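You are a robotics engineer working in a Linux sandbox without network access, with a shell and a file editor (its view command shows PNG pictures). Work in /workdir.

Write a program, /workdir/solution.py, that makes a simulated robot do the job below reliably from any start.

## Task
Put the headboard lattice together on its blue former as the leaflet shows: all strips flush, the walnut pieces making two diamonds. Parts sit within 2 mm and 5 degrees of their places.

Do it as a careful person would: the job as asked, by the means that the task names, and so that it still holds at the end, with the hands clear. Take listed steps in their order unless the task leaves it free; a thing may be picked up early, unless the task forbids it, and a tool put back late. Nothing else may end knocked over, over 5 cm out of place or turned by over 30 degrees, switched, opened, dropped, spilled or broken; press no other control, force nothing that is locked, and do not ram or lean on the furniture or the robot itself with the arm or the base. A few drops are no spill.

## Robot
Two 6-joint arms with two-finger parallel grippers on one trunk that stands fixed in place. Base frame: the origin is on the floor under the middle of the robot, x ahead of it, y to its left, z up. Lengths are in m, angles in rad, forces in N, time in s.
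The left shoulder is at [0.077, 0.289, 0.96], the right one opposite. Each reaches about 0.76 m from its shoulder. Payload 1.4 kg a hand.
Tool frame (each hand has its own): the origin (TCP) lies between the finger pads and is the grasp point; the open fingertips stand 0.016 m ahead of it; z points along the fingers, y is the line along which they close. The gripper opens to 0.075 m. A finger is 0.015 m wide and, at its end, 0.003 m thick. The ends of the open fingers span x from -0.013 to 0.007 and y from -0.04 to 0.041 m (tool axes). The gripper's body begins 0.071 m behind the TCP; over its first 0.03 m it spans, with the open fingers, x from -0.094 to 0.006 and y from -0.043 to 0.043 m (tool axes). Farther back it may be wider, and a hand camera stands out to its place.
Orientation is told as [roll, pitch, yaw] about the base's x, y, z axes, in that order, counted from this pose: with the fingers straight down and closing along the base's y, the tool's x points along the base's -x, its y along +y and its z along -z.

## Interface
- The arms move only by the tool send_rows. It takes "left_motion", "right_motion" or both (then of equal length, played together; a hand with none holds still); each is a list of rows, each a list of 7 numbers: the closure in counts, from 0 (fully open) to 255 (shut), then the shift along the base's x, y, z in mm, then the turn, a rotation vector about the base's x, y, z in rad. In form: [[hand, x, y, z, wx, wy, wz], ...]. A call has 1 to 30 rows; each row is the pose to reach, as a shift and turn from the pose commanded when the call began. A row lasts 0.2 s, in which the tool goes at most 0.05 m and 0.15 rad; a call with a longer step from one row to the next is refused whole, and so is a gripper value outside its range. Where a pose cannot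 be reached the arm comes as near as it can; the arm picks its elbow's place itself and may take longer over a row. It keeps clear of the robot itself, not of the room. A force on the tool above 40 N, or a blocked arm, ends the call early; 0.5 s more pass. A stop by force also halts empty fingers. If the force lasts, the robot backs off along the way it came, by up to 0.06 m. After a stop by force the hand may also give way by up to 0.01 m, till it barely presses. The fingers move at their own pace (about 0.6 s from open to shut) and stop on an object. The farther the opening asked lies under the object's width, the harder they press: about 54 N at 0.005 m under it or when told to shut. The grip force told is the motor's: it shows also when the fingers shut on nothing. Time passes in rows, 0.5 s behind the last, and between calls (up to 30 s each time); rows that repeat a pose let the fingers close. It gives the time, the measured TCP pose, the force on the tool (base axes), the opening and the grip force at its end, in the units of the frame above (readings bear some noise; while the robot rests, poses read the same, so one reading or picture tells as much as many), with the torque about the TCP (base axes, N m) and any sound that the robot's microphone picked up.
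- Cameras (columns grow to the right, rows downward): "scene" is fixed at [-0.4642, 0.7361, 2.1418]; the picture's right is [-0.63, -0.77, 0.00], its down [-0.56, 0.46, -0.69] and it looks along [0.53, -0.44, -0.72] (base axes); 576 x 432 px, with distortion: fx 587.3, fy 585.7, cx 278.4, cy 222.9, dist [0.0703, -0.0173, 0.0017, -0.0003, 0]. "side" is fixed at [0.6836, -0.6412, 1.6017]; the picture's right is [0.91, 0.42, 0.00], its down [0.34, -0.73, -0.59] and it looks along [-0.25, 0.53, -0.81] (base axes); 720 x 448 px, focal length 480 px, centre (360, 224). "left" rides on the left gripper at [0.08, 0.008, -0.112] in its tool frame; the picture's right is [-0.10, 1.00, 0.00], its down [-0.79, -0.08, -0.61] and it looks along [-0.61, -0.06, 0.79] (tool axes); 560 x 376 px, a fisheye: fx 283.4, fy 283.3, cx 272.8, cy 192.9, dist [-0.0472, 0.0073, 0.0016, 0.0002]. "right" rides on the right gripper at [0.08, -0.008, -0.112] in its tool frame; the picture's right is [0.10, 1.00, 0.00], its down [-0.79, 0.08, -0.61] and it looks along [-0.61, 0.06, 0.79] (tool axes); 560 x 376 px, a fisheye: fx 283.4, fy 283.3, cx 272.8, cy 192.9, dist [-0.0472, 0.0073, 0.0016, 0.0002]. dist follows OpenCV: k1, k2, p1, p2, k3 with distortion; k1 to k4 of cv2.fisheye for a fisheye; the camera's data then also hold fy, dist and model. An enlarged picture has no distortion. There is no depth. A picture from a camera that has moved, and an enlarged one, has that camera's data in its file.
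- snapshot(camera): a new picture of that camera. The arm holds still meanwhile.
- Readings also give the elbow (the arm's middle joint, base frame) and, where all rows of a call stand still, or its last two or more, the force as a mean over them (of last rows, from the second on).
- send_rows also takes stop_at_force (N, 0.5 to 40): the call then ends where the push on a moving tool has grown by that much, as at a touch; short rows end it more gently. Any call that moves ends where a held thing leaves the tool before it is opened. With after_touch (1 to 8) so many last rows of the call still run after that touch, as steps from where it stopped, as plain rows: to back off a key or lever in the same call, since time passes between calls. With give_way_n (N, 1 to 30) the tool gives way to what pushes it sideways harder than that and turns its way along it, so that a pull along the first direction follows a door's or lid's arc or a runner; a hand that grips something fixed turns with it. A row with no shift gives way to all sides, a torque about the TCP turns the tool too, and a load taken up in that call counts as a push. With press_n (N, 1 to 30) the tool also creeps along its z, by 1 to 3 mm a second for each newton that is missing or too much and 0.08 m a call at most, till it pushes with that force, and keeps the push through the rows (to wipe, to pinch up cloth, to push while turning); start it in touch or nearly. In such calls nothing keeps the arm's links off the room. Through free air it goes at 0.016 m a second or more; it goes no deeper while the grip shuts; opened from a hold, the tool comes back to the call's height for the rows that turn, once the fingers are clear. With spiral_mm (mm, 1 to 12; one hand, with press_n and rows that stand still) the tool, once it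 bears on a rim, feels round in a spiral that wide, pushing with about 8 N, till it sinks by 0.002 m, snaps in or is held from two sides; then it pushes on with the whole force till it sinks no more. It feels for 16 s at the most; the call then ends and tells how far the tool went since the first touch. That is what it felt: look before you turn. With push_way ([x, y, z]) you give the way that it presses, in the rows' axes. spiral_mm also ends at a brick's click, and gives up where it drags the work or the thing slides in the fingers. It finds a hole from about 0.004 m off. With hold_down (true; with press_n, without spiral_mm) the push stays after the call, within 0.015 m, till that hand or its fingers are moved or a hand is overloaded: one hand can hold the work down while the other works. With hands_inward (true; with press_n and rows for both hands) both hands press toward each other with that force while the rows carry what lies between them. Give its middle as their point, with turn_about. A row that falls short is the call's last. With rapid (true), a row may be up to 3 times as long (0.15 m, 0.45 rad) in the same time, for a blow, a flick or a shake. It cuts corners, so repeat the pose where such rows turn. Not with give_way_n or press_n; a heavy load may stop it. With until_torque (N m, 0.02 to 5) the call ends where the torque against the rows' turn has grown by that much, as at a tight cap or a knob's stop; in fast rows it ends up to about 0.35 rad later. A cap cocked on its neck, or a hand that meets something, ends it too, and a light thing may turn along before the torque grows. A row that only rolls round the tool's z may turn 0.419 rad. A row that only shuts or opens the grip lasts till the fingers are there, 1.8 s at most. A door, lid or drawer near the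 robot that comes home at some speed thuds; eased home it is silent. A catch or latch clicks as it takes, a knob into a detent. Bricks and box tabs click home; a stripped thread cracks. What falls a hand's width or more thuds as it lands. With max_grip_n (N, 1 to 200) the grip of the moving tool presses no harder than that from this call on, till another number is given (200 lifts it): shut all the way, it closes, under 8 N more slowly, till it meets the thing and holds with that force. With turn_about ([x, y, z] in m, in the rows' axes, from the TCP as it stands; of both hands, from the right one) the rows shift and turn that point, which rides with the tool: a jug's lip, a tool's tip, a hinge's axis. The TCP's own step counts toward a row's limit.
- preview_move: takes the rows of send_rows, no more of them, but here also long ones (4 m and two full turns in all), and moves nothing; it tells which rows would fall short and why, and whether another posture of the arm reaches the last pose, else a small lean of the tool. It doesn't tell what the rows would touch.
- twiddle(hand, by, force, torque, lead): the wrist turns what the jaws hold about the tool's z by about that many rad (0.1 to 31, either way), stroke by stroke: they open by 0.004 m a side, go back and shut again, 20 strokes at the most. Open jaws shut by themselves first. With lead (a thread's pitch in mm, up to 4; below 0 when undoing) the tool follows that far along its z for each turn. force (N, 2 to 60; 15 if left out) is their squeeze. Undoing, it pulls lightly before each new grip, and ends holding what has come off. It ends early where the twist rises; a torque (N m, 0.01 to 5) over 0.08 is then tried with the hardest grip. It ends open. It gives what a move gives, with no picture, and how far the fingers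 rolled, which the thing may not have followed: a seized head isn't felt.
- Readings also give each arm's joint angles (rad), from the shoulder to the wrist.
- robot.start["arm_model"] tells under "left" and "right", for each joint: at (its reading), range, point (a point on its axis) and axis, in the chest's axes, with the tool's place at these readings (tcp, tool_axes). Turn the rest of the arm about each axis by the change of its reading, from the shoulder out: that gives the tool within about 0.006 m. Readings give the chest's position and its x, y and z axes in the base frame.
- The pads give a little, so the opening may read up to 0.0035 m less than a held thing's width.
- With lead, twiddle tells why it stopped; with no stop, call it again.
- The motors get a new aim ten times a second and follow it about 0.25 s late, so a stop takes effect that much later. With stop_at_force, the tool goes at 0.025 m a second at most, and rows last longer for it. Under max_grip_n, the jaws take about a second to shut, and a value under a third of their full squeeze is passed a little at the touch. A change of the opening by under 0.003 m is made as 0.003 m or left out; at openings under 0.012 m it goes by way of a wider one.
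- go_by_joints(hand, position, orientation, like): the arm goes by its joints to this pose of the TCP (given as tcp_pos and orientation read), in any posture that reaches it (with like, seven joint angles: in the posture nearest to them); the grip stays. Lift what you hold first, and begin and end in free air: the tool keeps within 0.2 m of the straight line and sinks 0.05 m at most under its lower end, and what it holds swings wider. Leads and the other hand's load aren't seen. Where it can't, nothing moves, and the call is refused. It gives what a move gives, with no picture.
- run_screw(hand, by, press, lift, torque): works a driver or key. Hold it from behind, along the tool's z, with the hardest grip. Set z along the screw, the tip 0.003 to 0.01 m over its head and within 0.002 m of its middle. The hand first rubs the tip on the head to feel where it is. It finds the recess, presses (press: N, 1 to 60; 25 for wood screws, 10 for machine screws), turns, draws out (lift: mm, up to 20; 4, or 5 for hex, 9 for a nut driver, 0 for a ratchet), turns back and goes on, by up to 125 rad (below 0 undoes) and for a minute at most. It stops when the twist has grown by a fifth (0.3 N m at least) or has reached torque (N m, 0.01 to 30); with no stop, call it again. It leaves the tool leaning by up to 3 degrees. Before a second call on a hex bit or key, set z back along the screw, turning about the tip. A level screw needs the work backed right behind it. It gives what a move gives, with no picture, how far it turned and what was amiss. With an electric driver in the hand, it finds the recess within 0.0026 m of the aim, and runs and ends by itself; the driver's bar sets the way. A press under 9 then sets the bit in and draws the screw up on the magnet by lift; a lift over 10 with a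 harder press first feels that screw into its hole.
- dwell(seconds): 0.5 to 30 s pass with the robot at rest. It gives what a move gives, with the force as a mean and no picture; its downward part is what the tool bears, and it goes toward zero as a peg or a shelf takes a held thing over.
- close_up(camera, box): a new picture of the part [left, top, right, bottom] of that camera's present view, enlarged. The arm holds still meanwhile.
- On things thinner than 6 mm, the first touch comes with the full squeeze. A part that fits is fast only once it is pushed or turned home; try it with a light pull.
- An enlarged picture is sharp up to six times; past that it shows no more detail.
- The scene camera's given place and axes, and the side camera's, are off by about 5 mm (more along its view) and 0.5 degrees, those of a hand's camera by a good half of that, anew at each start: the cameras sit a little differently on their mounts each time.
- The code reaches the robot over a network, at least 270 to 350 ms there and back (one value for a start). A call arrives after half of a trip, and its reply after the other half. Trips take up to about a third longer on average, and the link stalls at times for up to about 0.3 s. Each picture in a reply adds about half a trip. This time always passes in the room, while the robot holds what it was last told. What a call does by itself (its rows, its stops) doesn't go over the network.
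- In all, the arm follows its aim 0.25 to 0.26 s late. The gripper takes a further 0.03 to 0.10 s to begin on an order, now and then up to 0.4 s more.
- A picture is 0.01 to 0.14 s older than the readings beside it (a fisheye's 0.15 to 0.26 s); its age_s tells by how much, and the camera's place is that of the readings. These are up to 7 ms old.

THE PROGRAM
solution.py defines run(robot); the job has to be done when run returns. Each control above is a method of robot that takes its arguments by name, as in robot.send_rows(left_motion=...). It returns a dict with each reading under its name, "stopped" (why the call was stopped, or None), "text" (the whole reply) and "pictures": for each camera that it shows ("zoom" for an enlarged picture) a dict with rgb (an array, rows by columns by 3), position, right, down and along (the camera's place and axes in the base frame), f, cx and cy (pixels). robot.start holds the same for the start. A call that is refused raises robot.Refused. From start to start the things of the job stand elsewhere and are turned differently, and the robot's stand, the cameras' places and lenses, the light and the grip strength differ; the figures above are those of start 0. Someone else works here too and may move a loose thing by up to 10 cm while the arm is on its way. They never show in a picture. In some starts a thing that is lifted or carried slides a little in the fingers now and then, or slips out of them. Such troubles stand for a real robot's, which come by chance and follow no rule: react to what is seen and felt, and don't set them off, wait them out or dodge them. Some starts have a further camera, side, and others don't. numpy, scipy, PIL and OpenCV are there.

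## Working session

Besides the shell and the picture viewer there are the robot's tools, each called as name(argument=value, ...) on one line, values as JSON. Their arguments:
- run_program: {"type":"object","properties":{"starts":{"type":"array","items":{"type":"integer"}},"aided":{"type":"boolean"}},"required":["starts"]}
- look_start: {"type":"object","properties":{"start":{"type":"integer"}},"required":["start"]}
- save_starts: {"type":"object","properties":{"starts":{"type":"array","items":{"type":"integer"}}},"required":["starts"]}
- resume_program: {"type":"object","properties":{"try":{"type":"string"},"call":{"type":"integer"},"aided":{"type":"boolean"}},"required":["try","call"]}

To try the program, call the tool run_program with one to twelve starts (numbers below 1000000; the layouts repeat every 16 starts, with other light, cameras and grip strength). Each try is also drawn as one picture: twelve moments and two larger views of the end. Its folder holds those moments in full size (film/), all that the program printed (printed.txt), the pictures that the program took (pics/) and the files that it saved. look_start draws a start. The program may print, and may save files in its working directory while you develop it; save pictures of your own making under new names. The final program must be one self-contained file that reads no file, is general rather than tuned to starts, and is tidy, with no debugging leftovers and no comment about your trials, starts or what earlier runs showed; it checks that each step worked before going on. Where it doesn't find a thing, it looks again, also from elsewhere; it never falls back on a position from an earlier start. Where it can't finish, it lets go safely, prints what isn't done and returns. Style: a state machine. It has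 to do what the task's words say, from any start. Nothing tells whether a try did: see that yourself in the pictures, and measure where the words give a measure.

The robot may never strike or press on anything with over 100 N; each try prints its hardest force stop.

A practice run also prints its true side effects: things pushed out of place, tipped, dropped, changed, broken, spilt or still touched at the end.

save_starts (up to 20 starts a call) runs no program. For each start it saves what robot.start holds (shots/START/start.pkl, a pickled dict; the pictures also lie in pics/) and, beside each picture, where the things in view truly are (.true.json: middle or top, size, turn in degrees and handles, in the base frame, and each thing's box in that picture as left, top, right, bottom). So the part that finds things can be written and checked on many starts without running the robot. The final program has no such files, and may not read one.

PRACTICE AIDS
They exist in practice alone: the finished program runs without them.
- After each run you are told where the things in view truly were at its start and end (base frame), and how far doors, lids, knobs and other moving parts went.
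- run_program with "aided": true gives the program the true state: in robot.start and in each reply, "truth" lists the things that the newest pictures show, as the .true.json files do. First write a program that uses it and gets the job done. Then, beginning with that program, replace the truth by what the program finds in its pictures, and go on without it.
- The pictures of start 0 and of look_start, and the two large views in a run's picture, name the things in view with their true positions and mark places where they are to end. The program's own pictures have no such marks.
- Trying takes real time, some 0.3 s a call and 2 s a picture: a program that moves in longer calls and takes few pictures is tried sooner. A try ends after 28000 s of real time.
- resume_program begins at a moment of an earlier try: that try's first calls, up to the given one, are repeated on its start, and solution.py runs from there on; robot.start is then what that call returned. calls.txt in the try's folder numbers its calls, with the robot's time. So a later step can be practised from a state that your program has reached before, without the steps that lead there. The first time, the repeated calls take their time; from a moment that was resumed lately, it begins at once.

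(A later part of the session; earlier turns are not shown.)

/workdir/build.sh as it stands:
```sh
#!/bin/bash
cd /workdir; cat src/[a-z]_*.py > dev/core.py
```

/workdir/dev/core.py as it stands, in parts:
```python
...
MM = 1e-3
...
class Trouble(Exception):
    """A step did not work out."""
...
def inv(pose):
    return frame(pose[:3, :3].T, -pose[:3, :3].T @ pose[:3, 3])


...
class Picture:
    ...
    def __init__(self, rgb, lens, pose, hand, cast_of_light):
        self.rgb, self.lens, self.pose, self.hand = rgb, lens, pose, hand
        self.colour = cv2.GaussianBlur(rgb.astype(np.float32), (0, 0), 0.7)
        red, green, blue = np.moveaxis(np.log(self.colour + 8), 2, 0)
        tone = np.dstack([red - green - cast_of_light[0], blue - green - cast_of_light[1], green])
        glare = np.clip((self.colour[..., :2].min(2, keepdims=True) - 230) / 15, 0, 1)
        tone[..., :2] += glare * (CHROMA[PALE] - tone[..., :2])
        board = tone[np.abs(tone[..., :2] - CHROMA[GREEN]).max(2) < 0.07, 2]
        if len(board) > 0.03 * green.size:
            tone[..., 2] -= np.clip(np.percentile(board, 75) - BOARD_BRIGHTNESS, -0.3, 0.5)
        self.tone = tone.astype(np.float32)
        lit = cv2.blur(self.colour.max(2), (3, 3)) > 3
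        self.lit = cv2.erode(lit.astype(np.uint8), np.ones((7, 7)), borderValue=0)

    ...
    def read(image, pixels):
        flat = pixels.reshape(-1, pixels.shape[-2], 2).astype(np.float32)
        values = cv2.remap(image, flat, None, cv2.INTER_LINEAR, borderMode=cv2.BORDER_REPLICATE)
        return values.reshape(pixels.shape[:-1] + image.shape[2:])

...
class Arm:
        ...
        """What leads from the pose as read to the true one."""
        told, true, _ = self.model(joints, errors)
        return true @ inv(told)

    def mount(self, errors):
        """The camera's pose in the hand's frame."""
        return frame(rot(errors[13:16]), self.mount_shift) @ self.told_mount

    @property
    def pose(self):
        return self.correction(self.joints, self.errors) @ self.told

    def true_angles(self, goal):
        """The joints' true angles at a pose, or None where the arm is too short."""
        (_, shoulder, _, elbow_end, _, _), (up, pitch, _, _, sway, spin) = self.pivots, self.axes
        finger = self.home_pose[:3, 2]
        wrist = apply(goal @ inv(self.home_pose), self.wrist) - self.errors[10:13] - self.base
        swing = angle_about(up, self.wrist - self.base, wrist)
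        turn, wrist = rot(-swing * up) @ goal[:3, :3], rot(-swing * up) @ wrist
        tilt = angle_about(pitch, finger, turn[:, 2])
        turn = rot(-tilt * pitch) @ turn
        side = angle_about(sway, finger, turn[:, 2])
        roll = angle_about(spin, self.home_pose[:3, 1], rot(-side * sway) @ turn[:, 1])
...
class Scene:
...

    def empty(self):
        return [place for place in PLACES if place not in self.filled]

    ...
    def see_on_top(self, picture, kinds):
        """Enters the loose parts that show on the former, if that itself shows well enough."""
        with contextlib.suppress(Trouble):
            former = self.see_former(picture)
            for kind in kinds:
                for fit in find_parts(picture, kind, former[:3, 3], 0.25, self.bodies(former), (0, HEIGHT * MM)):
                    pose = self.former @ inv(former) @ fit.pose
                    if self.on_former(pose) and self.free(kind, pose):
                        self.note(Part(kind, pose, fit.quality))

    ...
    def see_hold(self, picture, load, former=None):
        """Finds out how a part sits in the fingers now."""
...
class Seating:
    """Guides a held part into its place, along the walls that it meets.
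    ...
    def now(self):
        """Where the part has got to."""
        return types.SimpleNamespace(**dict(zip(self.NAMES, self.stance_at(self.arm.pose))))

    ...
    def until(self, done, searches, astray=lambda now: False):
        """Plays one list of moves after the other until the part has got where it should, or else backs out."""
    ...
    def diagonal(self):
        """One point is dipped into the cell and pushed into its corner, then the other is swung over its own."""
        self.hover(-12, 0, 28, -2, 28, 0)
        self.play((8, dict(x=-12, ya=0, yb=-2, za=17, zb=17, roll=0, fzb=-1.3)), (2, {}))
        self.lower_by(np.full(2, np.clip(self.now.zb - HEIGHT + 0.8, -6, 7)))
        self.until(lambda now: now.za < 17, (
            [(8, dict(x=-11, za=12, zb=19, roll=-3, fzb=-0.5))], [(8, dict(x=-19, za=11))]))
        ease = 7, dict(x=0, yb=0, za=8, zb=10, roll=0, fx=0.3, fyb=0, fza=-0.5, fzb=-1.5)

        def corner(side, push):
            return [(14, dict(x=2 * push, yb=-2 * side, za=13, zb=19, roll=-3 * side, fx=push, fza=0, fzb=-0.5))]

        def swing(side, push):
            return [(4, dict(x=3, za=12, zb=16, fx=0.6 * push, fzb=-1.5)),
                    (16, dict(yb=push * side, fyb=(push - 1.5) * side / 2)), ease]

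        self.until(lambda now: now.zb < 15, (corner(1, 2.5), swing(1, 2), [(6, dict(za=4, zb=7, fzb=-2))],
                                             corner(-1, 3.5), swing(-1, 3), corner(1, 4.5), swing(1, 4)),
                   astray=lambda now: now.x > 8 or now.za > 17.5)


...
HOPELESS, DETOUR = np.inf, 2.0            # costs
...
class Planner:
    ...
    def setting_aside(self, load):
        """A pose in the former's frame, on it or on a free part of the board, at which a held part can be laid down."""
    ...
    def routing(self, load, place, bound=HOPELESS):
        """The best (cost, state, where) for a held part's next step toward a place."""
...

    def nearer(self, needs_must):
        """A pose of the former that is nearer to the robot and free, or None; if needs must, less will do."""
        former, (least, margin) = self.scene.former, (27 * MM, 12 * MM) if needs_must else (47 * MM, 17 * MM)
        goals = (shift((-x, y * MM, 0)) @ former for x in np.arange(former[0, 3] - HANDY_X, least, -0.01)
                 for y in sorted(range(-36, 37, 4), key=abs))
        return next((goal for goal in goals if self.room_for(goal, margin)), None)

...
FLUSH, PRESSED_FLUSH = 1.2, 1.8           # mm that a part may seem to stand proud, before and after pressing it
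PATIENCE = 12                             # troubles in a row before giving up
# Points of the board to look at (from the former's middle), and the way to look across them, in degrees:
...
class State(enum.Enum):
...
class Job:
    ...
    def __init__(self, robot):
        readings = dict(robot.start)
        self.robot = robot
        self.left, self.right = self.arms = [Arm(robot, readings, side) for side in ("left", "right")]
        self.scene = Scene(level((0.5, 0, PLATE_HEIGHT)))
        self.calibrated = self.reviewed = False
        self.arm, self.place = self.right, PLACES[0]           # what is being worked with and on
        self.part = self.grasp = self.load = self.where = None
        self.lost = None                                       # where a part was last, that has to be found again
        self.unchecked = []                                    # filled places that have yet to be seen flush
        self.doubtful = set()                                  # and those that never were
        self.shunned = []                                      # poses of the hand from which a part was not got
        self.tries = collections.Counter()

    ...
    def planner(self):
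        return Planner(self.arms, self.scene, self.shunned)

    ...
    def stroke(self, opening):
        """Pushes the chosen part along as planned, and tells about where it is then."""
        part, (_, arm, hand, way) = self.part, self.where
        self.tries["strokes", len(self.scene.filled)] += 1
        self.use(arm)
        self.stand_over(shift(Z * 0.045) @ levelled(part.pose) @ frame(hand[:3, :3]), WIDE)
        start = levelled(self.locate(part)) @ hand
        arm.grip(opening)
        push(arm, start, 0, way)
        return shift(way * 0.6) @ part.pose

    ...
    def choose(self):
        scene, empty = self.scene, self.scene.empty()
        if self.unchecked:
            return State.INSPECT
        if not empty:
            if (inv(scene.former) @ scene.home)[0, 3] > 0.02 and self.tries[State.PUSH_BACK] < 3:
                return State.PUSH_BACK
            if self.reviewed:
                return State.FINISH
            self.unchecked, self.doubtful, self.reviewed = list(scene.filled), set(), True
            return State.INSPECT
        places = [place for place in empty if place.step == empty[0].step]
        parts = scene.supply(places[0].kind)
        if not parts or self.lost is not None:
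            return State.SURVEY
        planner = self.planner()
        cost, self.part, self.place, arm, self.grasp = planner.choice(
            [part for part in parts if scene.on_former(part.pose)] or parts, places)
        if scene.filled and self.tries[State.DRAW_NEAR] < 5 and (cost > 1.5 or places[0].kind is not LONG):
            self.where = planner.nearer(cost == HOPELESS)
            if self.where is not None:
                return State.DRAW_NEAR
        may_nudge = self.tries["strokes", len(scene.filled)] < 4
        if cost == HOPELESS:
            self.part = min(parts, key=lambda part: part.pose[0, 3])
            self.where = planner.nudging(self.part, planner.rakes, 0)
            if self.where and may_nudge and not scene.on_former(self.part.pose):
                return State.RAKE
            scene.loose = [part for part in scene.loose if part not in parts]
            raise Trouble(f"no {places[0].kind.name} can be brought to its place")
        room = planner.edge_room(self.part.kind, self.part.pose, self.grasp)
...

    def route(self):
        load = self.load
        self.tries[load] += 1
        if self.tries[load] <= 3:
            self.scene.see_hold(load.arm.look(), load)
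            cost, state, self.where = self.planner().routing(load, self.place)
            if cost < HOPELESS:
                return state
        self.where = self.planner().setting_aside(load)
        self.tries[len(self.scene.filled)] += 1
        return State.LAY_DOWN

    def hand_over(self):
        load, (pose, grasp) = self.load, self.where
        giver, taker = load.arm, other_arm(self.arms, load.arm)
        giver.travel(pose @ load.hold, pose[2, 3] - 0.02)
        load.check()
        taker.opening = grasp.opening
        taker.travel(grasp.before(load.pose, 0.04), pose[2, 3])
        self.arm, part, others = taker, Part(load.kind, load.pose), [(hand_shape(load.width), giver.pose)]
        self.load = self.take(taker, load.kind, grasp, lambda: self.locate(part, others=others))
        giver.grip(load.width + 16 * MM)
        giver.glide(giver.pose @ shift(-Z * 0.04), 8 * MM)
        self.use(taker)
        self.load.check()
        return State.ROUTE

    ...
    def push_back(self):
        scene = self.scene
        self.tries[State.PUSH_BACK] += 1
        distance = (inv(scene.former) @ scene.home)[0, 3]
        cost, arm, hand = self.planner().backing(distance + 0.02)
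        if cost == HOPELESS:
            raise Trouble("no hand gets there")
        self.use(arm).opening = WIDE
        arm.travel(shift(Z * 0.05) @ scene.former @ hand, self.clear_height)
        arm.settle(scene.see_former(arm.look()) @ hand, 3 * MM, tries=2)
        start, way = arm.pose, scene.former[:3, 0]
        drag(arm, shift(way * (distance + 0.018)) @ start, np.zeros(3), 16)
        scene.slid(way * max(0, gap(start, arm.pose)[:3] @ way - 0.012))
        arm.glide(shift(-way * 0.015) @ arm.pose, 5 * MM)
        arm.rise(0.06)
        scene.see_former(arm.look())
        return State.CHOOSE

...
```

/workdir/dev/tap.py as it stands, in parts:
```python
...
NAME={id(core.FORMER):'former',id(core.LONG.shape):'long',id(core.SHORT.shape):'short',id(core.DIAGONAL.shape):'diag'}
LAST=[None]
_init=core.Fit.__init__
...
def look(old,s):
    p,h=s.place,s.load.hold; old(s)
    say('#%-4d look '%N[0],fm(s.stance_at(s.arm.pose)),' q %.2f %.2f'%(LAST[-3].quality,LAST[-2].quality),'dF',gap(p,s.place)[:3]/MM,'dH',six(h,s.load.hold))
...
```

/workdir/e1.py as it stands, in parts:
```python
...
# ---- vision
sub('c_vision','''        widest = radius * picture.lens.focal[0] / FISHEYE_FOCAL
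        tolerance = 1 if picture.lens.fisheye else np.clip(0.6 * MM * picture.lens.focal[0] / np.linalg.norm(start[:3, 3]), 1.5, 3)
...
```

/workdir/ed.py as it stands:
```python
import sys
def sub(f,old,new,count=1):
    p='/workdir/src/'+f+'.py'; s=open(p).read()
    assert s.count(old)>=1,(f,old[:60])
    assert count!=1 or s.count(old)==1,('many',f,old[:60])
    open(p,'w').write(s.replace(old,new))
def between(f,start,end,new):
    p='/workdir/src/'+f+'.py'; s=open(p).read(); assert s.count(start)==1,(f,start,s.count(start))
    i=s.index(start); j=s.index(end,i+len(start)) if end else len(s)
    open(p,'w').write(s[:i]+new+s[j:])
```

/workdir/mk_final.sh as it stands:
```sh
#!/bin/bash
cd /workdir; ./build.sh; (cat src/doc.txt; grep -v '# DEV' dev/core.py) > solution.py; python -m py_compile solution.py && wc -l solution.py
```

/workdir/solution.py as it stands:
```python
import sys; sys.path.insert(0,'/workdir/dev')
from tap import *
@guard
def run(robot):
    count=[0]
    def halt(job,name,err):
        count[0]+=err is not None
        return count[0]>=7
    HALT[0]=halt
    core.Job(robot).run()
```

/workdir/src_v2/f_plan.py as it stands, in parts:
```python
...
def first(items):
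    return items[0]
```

```bash
cd /workdir && cat > e3.py <<'EOF'
from ed import *
sub('h_plan','''    def nearer(self, needs_must):
        """A pose of the former that is nearer to the robot and free, or None; if needs must, less will do."""
        former, (least, margin) = self.scene.former, (27 * MM, 12 * MM) if needs_must else (47 * MM, 17 * MM)
''','''    def nearer(self, urgent):
        """A pose of the former that is nearer to the robot and free, or None; if it is urgent, less will do."""
        former = self.scene.former
        least, margin = (27 * MM, 12 * MM) if urgent else (47 * MM, 17 * MM)
''')
sub('i_job','planner.nearer(cost == HOPELESS)','planner.nearer(urgent=cost == HOPELESS)')
sub('f_scene','''    def empty(self):
''','''    @property
    def drawn(self):
        """How far the former stands nearer than it did at first."""
        return (inv(self.former) @ self.home)[0, 3]

    def empty(self):
''')
sub('i_job','PATIENCE = 12                             # troubles in a row before giving up',
            'PATIENCE = 20                             # troubles and detours with one part before giving up')
between('i_job','        self.tries = collections.Counter()','    @property\n    def clear_height','''        self.tries = collections.Counter()                     # at a state, a place or a load
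        self.setbacks, self.strokes = collections.Counter(), collections.Counter()      # at each stage of progress

    def run(self, state=State.CALIBRATE):
        while state is not State.END:
            if self.setbacks[self.progress] > PATIENCE + (state is State.RECOVER):
                state = State.FINISH
            try:
                state = getattr(self, state.name.lower())()
            except (Trouble, self.robot.Refused, np.linalg.LinAlgError) as trouble:
                print(f"Could not {state.value}: {trouble}")
                self.setbacks[self.progress] += 1
                state = State.END if state is State.FINISH else State.RECOVER
        self.report()

    def report(self):
        undone = [f"{place.name} is missing" for place in self.scene.empty()]
        undone += [f"{place.name} was not seen flush" for place in self.doubtful.union(self.unchecked)]
        if self.scene.drawn > 0.04:
            undone.append("the former is not back in its place")
        print("\\n".join(f"Not done: {item}" for item in undone) or "Done: all parts were seen flush in their places.")

    # ---- helpers

    @property
    def progress(self):
        return len(self.scene.filled)

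''')
sub('i_job','self.tries["strokes", len(self.scene.filled)] += 1','self.strokes[self.progress] += 1')
sub('i_job','may_nudge = self.tries["strokes", len(scene.filled)] < 4','may_nudge = self.strokes[self.progress] < 4')
sub('i_job','if (inv(scene.former) @ scene.home)[0, 3] > 0.02 and','if scene.drawn > 0.02 and')
sub('i_job','distance = (inv(scene.former) @ scene.home)[0, 3]','distance = scene.drawn')
between('i_job','    def route(self):','    def hand_over','''    def route(self):
        load, cost, state = self.load, HOPELESS, None
        self.tries[load] += 1
        if self.tries[load] <= 3:
            self.scene.see_hold(load.arm.look(), load)
            cost, state, self.where = self.planner().routing(load, self.place)
        if cost == HOPELESS:
            state, self.where = State.LAY_DOWN, self.planner().setting_aside(load)
        self.setbacks[self.progress] += state is not State.SEAT
        return state

''')
sub('i_job','''            with contextlib.suppress(Trouble):
                self.where''','''            with contextlib.suppress(Trouble, self.robot.Refused):
                self.where''')
open('/workdir/src/doc.txt','w').write('''"""Puts the headboard lattice together on its blue former.

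The order is the leaflet's: three long strips, notches up, into the combs; five short strips, notches down,
across them; then two rows of walnut pieces, which make two diamonds.

Both arms first learn their own errors from the former. Parts are found and measured by fitting their edges
in the hand cameras' pictures, guided into place by touch, and then seen to sit flush. A former that stands
too far off is drawn nearer for the work and pushed back at the end. The Job class is the state machine.
"""
''')
EOF
PYTHONPATH=. python e3.py && ./build.sh && awk 'length>120 {print FILENAME":"FNR": "$0}' src/*.py; grep -n 'len(self.scene.filled)\|len(scene.filled)' src/*.py; cat >> dev/tap.py <<'EOF'
_load2=load
def load(*a,**k):
    import collections
    job,st=_load2(*a,**k)
    for n in ('setbacks','strokes'): job.__dict__.setdefault(n,collections.Counter())
    return job,st
EOF
cat > lint.py <<'EOF'
import ast,re,sys,collections
src=open('/workdir/solution.py').read(); tree=ast.parse(src)
names=collections.Counter(re.findall(r'[A-Za-z_]\w*',src))
for n in ast.walk(tree):
    if isinstance(n,(ast.FunctionDef,ast.ClassDef)) and names[n.name]<2 and not n.name.startswith('__') and n.name.upper() not in names: print('unused def',n.name)
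    if isinstance(n,ast.Import):
        for a in n.names:
            if names[(a.asname or a.name)]<2: print('unused import',a.name)
    if isinstance(n,ast.Attribute) and isinstance(n.ctx,ast.Store):
        loads=sum(isinstance(m,ast.Attribute) and m.attr==n.attr and isinstance(m.ctx,ast.Load) for m in ast.walk(tree))
        if not loads: print('unread attr',n.attr,n.lineno)
for n in tree.body:
    if isinstance(n,ast.Assign):
        for t in ast.walk(n.targets[0]):
            if isinstance(t,ast.Name) and names[t.id]<2: print('unused const',t.id)
for f in ast.walk(tree):
    if isinstance(f,ast.FunctionDef):
        st={n.id for n in ast.walk(f) if isinstance(n,ast.Name) and isinstance(n.ctx,ast.Store)}|{a.arg for a in f.args.args}
        ld={n.id for n in ast.walk(f) if isinstance(n,ast.Name) and isinstance(n.ctx,ast.Load)}
        u=st-ld-{'_','self'}
        if u: print('unused local',f.name,u)
        glob={t.id for n in tree.body for t in ast.walk(n) if isinstance(t,ast.Name) and isinstance(t.ctx,ast.Store) and isinstance(n,ast.Assign)}|{n.name for n in tree.body if isinstance(n,(ast.FunctionDef,ast.ClassDef))}
        sh=st&glob
        if sh: print('shadows',f.name,sh)
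EOF
./mk_final.sh && python lint.py; grep -n -i 'trial\|start [0-9]\|run [0-9]\|debug\|DEV\|truth\|open(' solution.py
```

```text
src/i_job.py:81:        return len(self.scene.filled)
2174 solution.py
unread attr rgb 297
shadows moved {'step'}
shadows apart {'step'}
shadows line {'step'}
shadows hand_shape {'x', 'y'}
shadows end_marks {'y'}
shadows drag {'step'}
shadows search {'step'}
shadows __init__ {'step'}
shadows template {'x', 'y'}
shadows follow {'step'}
shadows send {'step'}
shadows __init__ {'x', 'y', 'step'}
shadows on_former {'x', 'y'}
shadows see_part {'x', 'y'}
shadows see_hold {'x'}
shadows hand_at {'x'}
shadows setting_aside {'x', 'y'}
shadows trysts {'x', 'y'}
shadows nearer {'x', 'y'}
shadows look_at {'slant'}
shadows find_former {'x', 'y'}
shadows survey {'x', 'y'}
shadows corner {'push'}
shadows swing {'push'}
```

```bash
cd /workdir && cat > e4.py <<'EOF'
from ed import *
sub('c_vision','self.rgb, self.lens, self.pose, self.hand = rgb, lens, pose, hand','self.lens, self.pose, self.hand = lens, pose, hand')
between('g_seat','        def corner(side, push):','        self.until(lambda now: now.zb < 15','''        def corner(side, force):
            return [(14, dict(x=2 * force, yb=-2 * side, za=13, zb=19, roll=-3 * side, fx=force, fza=0, fzb=-0.5))]

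        def swing(side, force):
            return [(4, dict(x=3, za=12, zb=16, fx=0.6 * force, fzb=-1.5)),
                    (16, dict(yb=force * side, fyb=(force - 1.5) * side / 2)), ease]

''')
EOF
PYTHONPATH=. python e4.py && ./build.sh; cat dev/sol_resume.py; cat dev/resume.txt | tail -3; ls runs/051_start83/st | sort -n | sed -n '95,125p' | tr '\n' ' '
```

```text
import sys; sys.path.insert(0,'/workdir/dev')
from tap import *
# resume.txt: lines of run call state halt-state
@guard
def run(robot):
    start=os.getcwd().split('_')[-1]
    RUN,CALL,STATE,END=[l.split() for l in open('/workdir/dev/resume.txt') if l.split()[0].endswith('_'+start)][0]
    job,state=load(robot,RUN,int(CALL),STATE); count=[0]; first=[1]
    def halt(job,name,err):
        count[0]+=err is not None
        if first: first.pop(); return False
        return count[0]>=5 or name==END
    HALT[0]=halt
    job.run(state)
042_start56 429 choose hand_over
042_start57 426 choose hand_over
042_start59 336 seat check
415_inspect.pkl 418_choose.pkl 418_inspect.pkl 421_choose.pkl 422_pick.pkl 430_route.pkl 431_seat.pkl 442_check.pkl 444_choose.pkl 444_pick.pkl 451_route.pkl 452_seat.pkl 464_check.pkl 466_choose.pkl 466_inspect.pkl 469_choose.pkl 470_pick.pkl 477_route.pkl 478_seat.pkl 490_check.pkl 492_choose.pkl 492_pick.pkl 503_route.pkl 504_lay_down.pkl 510_choose.pkl 512_pick.pkl 521_route.pkl 522_seat.pkl 534_check.pkl 536_choose.pkl 536_inspect.pkl 
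```

```bash
cd /workdir && cat > solution.py <<'EOF'
import sys; sys.path.insert(0,'/workdir/dev')
from tap import *
@guard
def run(robot):
    job,state=load(robot,'051_start83',431,'seat')
    job.setbacks[job.progress]=core.PATIENCE
    def fail(self): raise core.Trouble('a test')
    core.Seating.push_home=lambda s: s.until(lambda now: False, [[(2,{})]])
    job.run(state)
EOF
```

```text
(no output)
```

resume_program(try="051_start83", call=431)

```text
start 83: the program crashed; ended at 1138 s after 0 calls; force stops 0; side effects: la brace1 is still touched; picture: runs/052_start83/film.png
truly, at the start (base frame, m): long lattice strip middle [0.3, -0.05, 0.749], turned -90.0 degrees; long lattice strip middle [0.341, -0.05, 0.749], turned -90.0 degrees; long lattice strip middle [0.382, -0.05, 0.749], turned -90.0 degrees; short lattice strip middle [0.365, 0.172, 0.749], turned -96.0 degrees; short lattice strip middle [0.45, 0.206, 0.749], turned -90.0 degrees; short lattice strip middle [0.45, 0.246, 0.749], turned -90.0 degrees; short lattice strip middle [0.493, 0.28, 0.749], turned 86.0 degrees; short lattice strip middle [0.45, 0.326, 0.749], turned -90.0 degrees; walnut diagonal middle [0.39, -0.266, 0.749], turned 0.0 degrees; walnut diagonal middle [0.39, -0.306, 0.749], turned 0.0 degrees; walnut diagonal middle [0.485, -0.329, 0.749], turned 145.0 degrees; walnut diagonal middle [0.362, -0.399, 0.749], turned 65.0 degrees; walnut diagonal middle [0.51, -0.266, 0.749], turned 0.0 degrees; walnut diagonal middle [0.607, -0.313, 0.749], turned 22.0 degrees; walnut diagonal middle [0.499, -0.398, 0.749], turned -143.0 degrees; walnut diagonal middle [0.279, -0.375, 0.749], turned 16.0 degrees
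truly, at the end (base frame, m): long lattice strip middle [0.442, -0.051, 0.774], turned -90.0 degrees; long lattice strip middle [0.512, -0.052, 0.774], turned -90.0 degrees; long lattice strip middle [0.582, -0.052, 0.774], turned -90.0 degrees; short lattice strip middle [0.512, -0.121, 0.774], turned -90.0 degrees; short lattice strip middle [0.512, 0.089, 0.774], turned -90.0 degrees; short lattice strip middle [0.512, 0.019, 0.774], turned -90.0 degrees; short lattice strip middle [0.512, -0.052, 0.774], turned 90.0 degrees; short lattice strip middle [0.512, -0.191, 0.774], turned -90.0 degrees; walnut diagonal middle [0.477, -0.156, 0.774], turned -45.0 degrees; walnut diagonal middle [0.389, -0.306, 0.785], turned 0.0 degrees; walnut diagonal middle [0.477, -0.087, 0.774], turned -135.0 degrees; walnut diagonal middle [0.362, -0.399, 0.749], turned 65.0 degrees; walnut diagonal middle [0.51, -0.266, 0.749], turned 0.0 degrees; walnut diagonal middle [0.477, 0.054, 0.774], turned 45.0 degrees; walnut diagonal middle [0.499, -0.398, 0.749], turned -143.0 degrees; walnut diagonal middle [0.477, -0.016, 0.774], turned 135.0 degrees
Traceback (most recent call last):
  File "/workdir/dev/tap.py", line 43, in run
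    try: fn(Tap(robot))
         ~~^^^^^^^^^^^^
  File "solution.py", line 5, in run
    job,state=load(robot,'051_start83',431,'seat')
              ~~~~^^^^^^^^^^^^^^^^^^^^^^^^^^^^^^^^
  File "/workdir/dev/tap.py", line 145, in load
    job,st=_load2(*a,**k)
           ~~~~~~^^^^^^^^
  File "/workdir/dev/tap.py", line 123, in load
    job,st=_load2(robot,run,n,state)
           ~~~~~~^^^^^^^^^^^^^^^^^^^
  File "/workdir/dev/tap.py", line 123, in load
    job,st=_load2(robot,run,n,state)
           ~~~~~~^^^^^^^^^^^^^^^^^^^
  File "/workdir/dev/tap.py", line 123, in load
    job,st=_load2(robot,run,n,state)
           ~~~~~~^^^^^^^^^^^^^^^^^^^
RecursionError: maximum recursion depth exceeded
```

```bash
cd /workdir && python - <<'EOF'
s=open('dev/tap.py').read()
i=s.rindex('_load2=load')
s=s[:i]+s[i:].replace('_load2','_load9')
open('dev/tap.py','w').write(s)
EOF
tail -8 dev/tap.py
```

```text
    finally: PUSH.pop()
wrap(core,'push',push)
_load9=load
def load(*a,**k):
    import collections
    job,st=_load9(*a,**k)
    for n in ('setbacks','strokes'): job.__dict__.setdefault(n,collections.Counter())
    return job,st
```

resume_program(try="051_start83", call=431)

```text
start 83: the program crashed; ended at 1144 s after 2 calls; force stops 0; side effects: la brace1 is still touched; picture: runs/053_start83/film.png
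truly, at the start (base frame, m): long lattice strip middle [0.3, -0.05, 0.749], turned -90.0 degrees; long lattice strip middle [0.341, -0.05, 0.749], turned -90.0 degrees; long lattice strip middle [0.382, -0.05, 0.749], turned -90.0 degrees; short lattice strip middle [0.365, 0.172, 0.749], turned -96.0 degrees; short lattice strip middle [0.45, 0.206, 0.749], turned -90.0 degrees; short lattice strip middle [0.45, 0.246, 0.749], turned -90.0 degrees; short lattice strip middle [0.493, 0.28, 0.749], turned 86.0 degrees; short lattice strip middle [0.45, 0.326, 0.749], turned -90.0 degrees; walnut diagonal middle [0.39, -0.266, 0.749], turned 0.0 degrees; walnut diagonal middle [0.39, -0.306, 0.749], turned 0.0 degrees; walnut diagonal middle [0.485, -0.329, 0.749], turned 145.0 degrees; walnut diagonal middle [0.362, -0.399, 0.749], turned 65.0 degrees; walnut diagonal middle [0.51, -0.266, 0.749], turned 0.0 degrees; walnut diagonal middle [0.607, -0.313, 0.749], turned 22.0 degrees; walnut diagonal middle [0.499, -0.398, 0.749], turned -143.0 degrees; walnut diagonal middle [0.279, -0.375, 0.749], turned 16.0 degrees
truly, at the end (base frame, m): long lattice strip middle [0.442, -0.051, 0.774], turned -90.0 degrees; long lattice strip middle [0.512, -0.052, 0.774], turned -90.0 degrees; long lattice strip middle [0.582, -0.052, 0.774], turned -90.0 degrees; short lattice strip middle [0.512, -0.121, 0.774], turned -90.0 degrees; short lattice strip middle [0.512, 0.089, 0.774], turned -90.0 degrees; short lattice strip middle [0.512, 0.019, 0.774], turned -90.0 degrees; short lattice strip middle [0.512, -0.052, 0.774], turned 90.0 degrees; short lattice strip middle [0.512, -0.191, 0.774], turned -90.0 degrees; walnut diagonal middle [0.477, -0.156, 0.774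], turned -45.0 degrees; walnut diagonal middle [0.555, -0.156, 0.82], turned 43.0 degrees; walnut diagonal middle [0.477, -0.087, 0.774], turned -135.0 degrees; walnut diagonal middle [0.362, -0.399, 0.749], turned 65.0 degrees; walnut diagonal middle [0.51, -0.266, 0.749], turned 0.0 degrees; walnut diagonal middle [0.477, 0.054, 0.774], turned 45.0 degrees; walnut diagonal middle [0.477, -0.016, 0.774], turned 135.0 degrees; lattice former middle [0.512, -0.051, 0.756], turned -90.0 degrees
Traceback (most recent call last):
  File "/workdir/dev/tap.py", line 43, in run
    try: fn(Tap(robot))
         ~~^^^^^^^^^^^^
  File "solution.py", line 9, in run
    job.run(state)
    ~~~~~~~^^^^^^^
  File "/workdir/dev/core.py", line 1742, in run
    state = getattr(self, state.name.lower())()
  File "/workdir/dev/tap.py", line 68, in <lambda>
    old=getattr(owner,name); setattr(owner,name,lambda *a,**k: fn(old,*a,**k))
                                                               ~~^^^^^^^^^^^^
  File "/workdir/dev/tap.py", line 82, in fn
    try: r=old(job)
           ~~~^^^^^
  File "/workdir/dev/core.py", line 2048, in seat
    {LONG: seating.long_strip, SHORT: seating.short_strip, DIAGONAL: seating.diagonal}[load.kind]()
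    ~~~~~~~~~~~~~~~~~~~~~~~~~~~~~~~~~~~~~~~~~~~~~~~~~~~~~~~~~~~~~~~~~~~~~~~~~~~~~~~~~~~~~~~~~~~~~^^
  File "/workdir/dev/core.py", line 1305, in diagonal
    self.hover(-12, 0, 28, -2, 28, 0)
    ~~~~~~~~~~^^^^^^^^^^^^^^^^^^^^^^^
  File "/workdir/dev/core.py", line 1226, in hover
    self.look()
    ~~~~~~~~~^^
  File "/workdir/dev/tap.py", line 68, in <lambda>
    old=getattr(owner,name); setattr(owner,name,lambda *a,**k: fn(old,*a,**k))
                                                               ~~^^^^^^^^^^^^
  File "/workdir/dev/tap.py", line 103, in look
    say('#%-4d look '%N[0],fm(s.stance_at(s.arm.pose)),' q %.2f %.2f'%(LAST[-3].quality,LAST[-2].quality),'dF',gap(p,s.place)[:3]/MM,'dH',six(h,s.load.hold))
                                                                       ^^^^^^^^^^^^^^^^
AttributeError: 'NoneType' object has no attribute 'quality'
```

```bash
cd /workdir && sed -i 's/^LAST=\[None\]/import types\nLAST=[types.SimpleNamespace(quality=0)]*3/' dev/tap.py && grep -n '^LAST' dev/tap.py
```

```text
33:LAST=[types.SimpleNamespace(quality=0)]*3
```

resume_program(try="051_start83", call=431)

```text
start 83: the program ran to its end; ended at 1195 s after 17 calls; force stops 0; side effects: none; picture: runs/054_start83/film.png
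truly, at the start (base frame, m): long lattice strip middle [0.3, -0.05, 0.749], turned -90.0 degrees; long lattice strip middle [0.341, -0.05, 0.749], turned -90.0 degrees; long lattice strip middle [0.382, -0.05, 0.749], turned -90.0 degrees; short lattice strip middle [0.365, 0.172, 0.749], turned -96.0 degrees; short lattice strip middle [0.45, 0.206, 0.749], turned -90.0 degrees; short lattice strip middle [0.45, 0.246, 0.749], turned -90.0 degrees; short lattice strip middle [0.493, 0.28, 0.749], turned 86.0 degrees; short lattice strip middle [0.45, 0.326, 0.749], turned -90.0 degrees; walnut diagonal middle [0.39, -0.266, 0.749], turned 0.0 degrees; walnut diagonal middle [0.39, -0.306, 0.749], turned 0.0 degrees; walnut diagonal middle [0.485, -0.329, 0.749], turned 145.0 degrees; walnut diagonal middle [0.362, -0.399, 0.749], turned 65.0 degrees; walnut diagonal middle [0.51, -0.266, 0.749], turned 0.0 degrees; walnut diagonal middle [0.607, -0.313, 0.749], turned 22.0 degrees; walnut diagonal middle [0.499, -0.398, 0.749], turned -143.0 degrees; walnut diagonal middle [0.279, -0.375, 0.749], turned 16.0 degrees
truly, at the end (base frame, m): long lattice strip middle [0.441, -0.052, 0.774], turned -90.0 degrees; long lattice strip middle [0.512, -0.052, 0.774], turned -90.0 degrees; long lattice strip middle [0.582, -0.052, 0.774], turned -90.0 degrees; short lattice strip middle [0.512, -0.121, 0.774], turned -90.0 degrees; short lattice strip middle [0.511, 0.089, 0.774], turned -90.0 degrees; short lattice strip middle [0.511, 0.018, 0.774], turned -90.0 degrees; short lattice strip middle [0.512, -0.052, 0.774], turned 90.0 degrees; short lattice strip middle [0.512, -0.192, 0.774], turned -90.0 degrees; walnut diagonal middle [0.476, -0.156, 0.774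], turned -45.0 degrees; walnut diagonal middle [0.311, -0.001, 0.749], turned 90.0 degrees; walnut diagonal middle [0.476, -0.087, 0.774], turned -135.0 degrees; walnut diagonal middle [0.362, -0.399, 0.749], turned 65.0 degrees; walnut diagonal middle [0.51, -0.266, 0.749], turned 0.0 degrees; walnut diagonal middle [0.476, 0.054, 0.774], turned 46.0 degrees; walnut diagonal middle [0.499, -0.398, 0.749], turned -143.0 degrees; walnut diagonal middle [0.476, -0.016, 0.774], turned 135.0 degrees
Could not guide the part into its place: the walnut piece does not go in
Not done: the walnut piece at x 35, y -105 mm of the former is missing
Not done: the walnut piece at x 35, y -35 mm of the former is missing
Not done: the walnut piece at x 35, y 35 mm of the former is missing
Not done: the walnut piece at x 35, y 105 mm of the former is missing
Not done: the short strip at x 0, y 70 mm of the former was not seen flush
Not done: the short strip at x 0, y -70 mm of the former was not seen flush
Not done: the walnut piece at x -35, y -35 mm of the former was not seen flush
Not done: the long strip at x -70, y 0 mm of the former was not seen flush
Not done: the short strip at x 0, y 140 mm of the former was not seen flush
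Not done: the short strip at x 0, y -140 mm of the former was not seen flush
Not done: the walnut piece at x -35, y 35 mm of the former was not seen flush
Not done: the short strip at x 0, y 0 mm of the former was not seen flush
Not done: the long strip at x 0, y 0 mm of the former was not seen flush
Not done: the long strip at x 70, y 0 mm of the former was not seen flush
Not done: the walnut piece at x -35, y -105 mm of the former was not seen flush
Not done: the walnut piece at x -35, y 105 mm of the former was not seen flush
```

```bash
cd /workdir && cat > e5.py <<'EOF'
from ed import *
sub('i_job','''        undone = [f"{place.name} is missing" for place in self.scene.empty()]
        undone += [f"{place.name} was not seen flush" for place in self.doubtful.union(self.unchecked)]
''','''        unsure = self.doubtful.union(self.unchecked)
        undone = [f"{place.name} is missing" for place in self.scene.empty()]
        undone += [f"{place.name} is not known to sit flush" for place in self.scene.filled if place in unsure]
''')
EOF
PYTHONPATH=. python e5.py && ./mk_final.sh && cp -r src src_v10 && cp solution.py final_v10.py && head -30 solution.py && grep -c '' solution.py
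```

```text
2175 solution.py
"""Puts the headboard lattice together on its blue former.

The order is the leaflet's: three long strips, notches up, into the combs; five short strips, notches down,
across them; then two rows of walnut pieces, which make two diamonds.

Both arms first learn their own errors from the former. Parts are found and measured by fitting their edges
in the hand cameras' pictures, guided into place by touch, and then seen to sit flush. A former that stands
too far off is drawn nearer for the work and pushed back at the end. The Job class is the state machine.
"""
import collections
import contextlib
import enum
import functools
import itertools
import re
import types

import cv2
import numpy as np
from scipy.optimize import least_squares
from scipy.spatial import ConvexHull
from scipy.spatial.transform import Rotation

MM = 1e-3
DEG = np.pi / 180
X, Y, Z = np.eye(3)


class Trouble(Exception):
    """A step did not work out."""
2175
```

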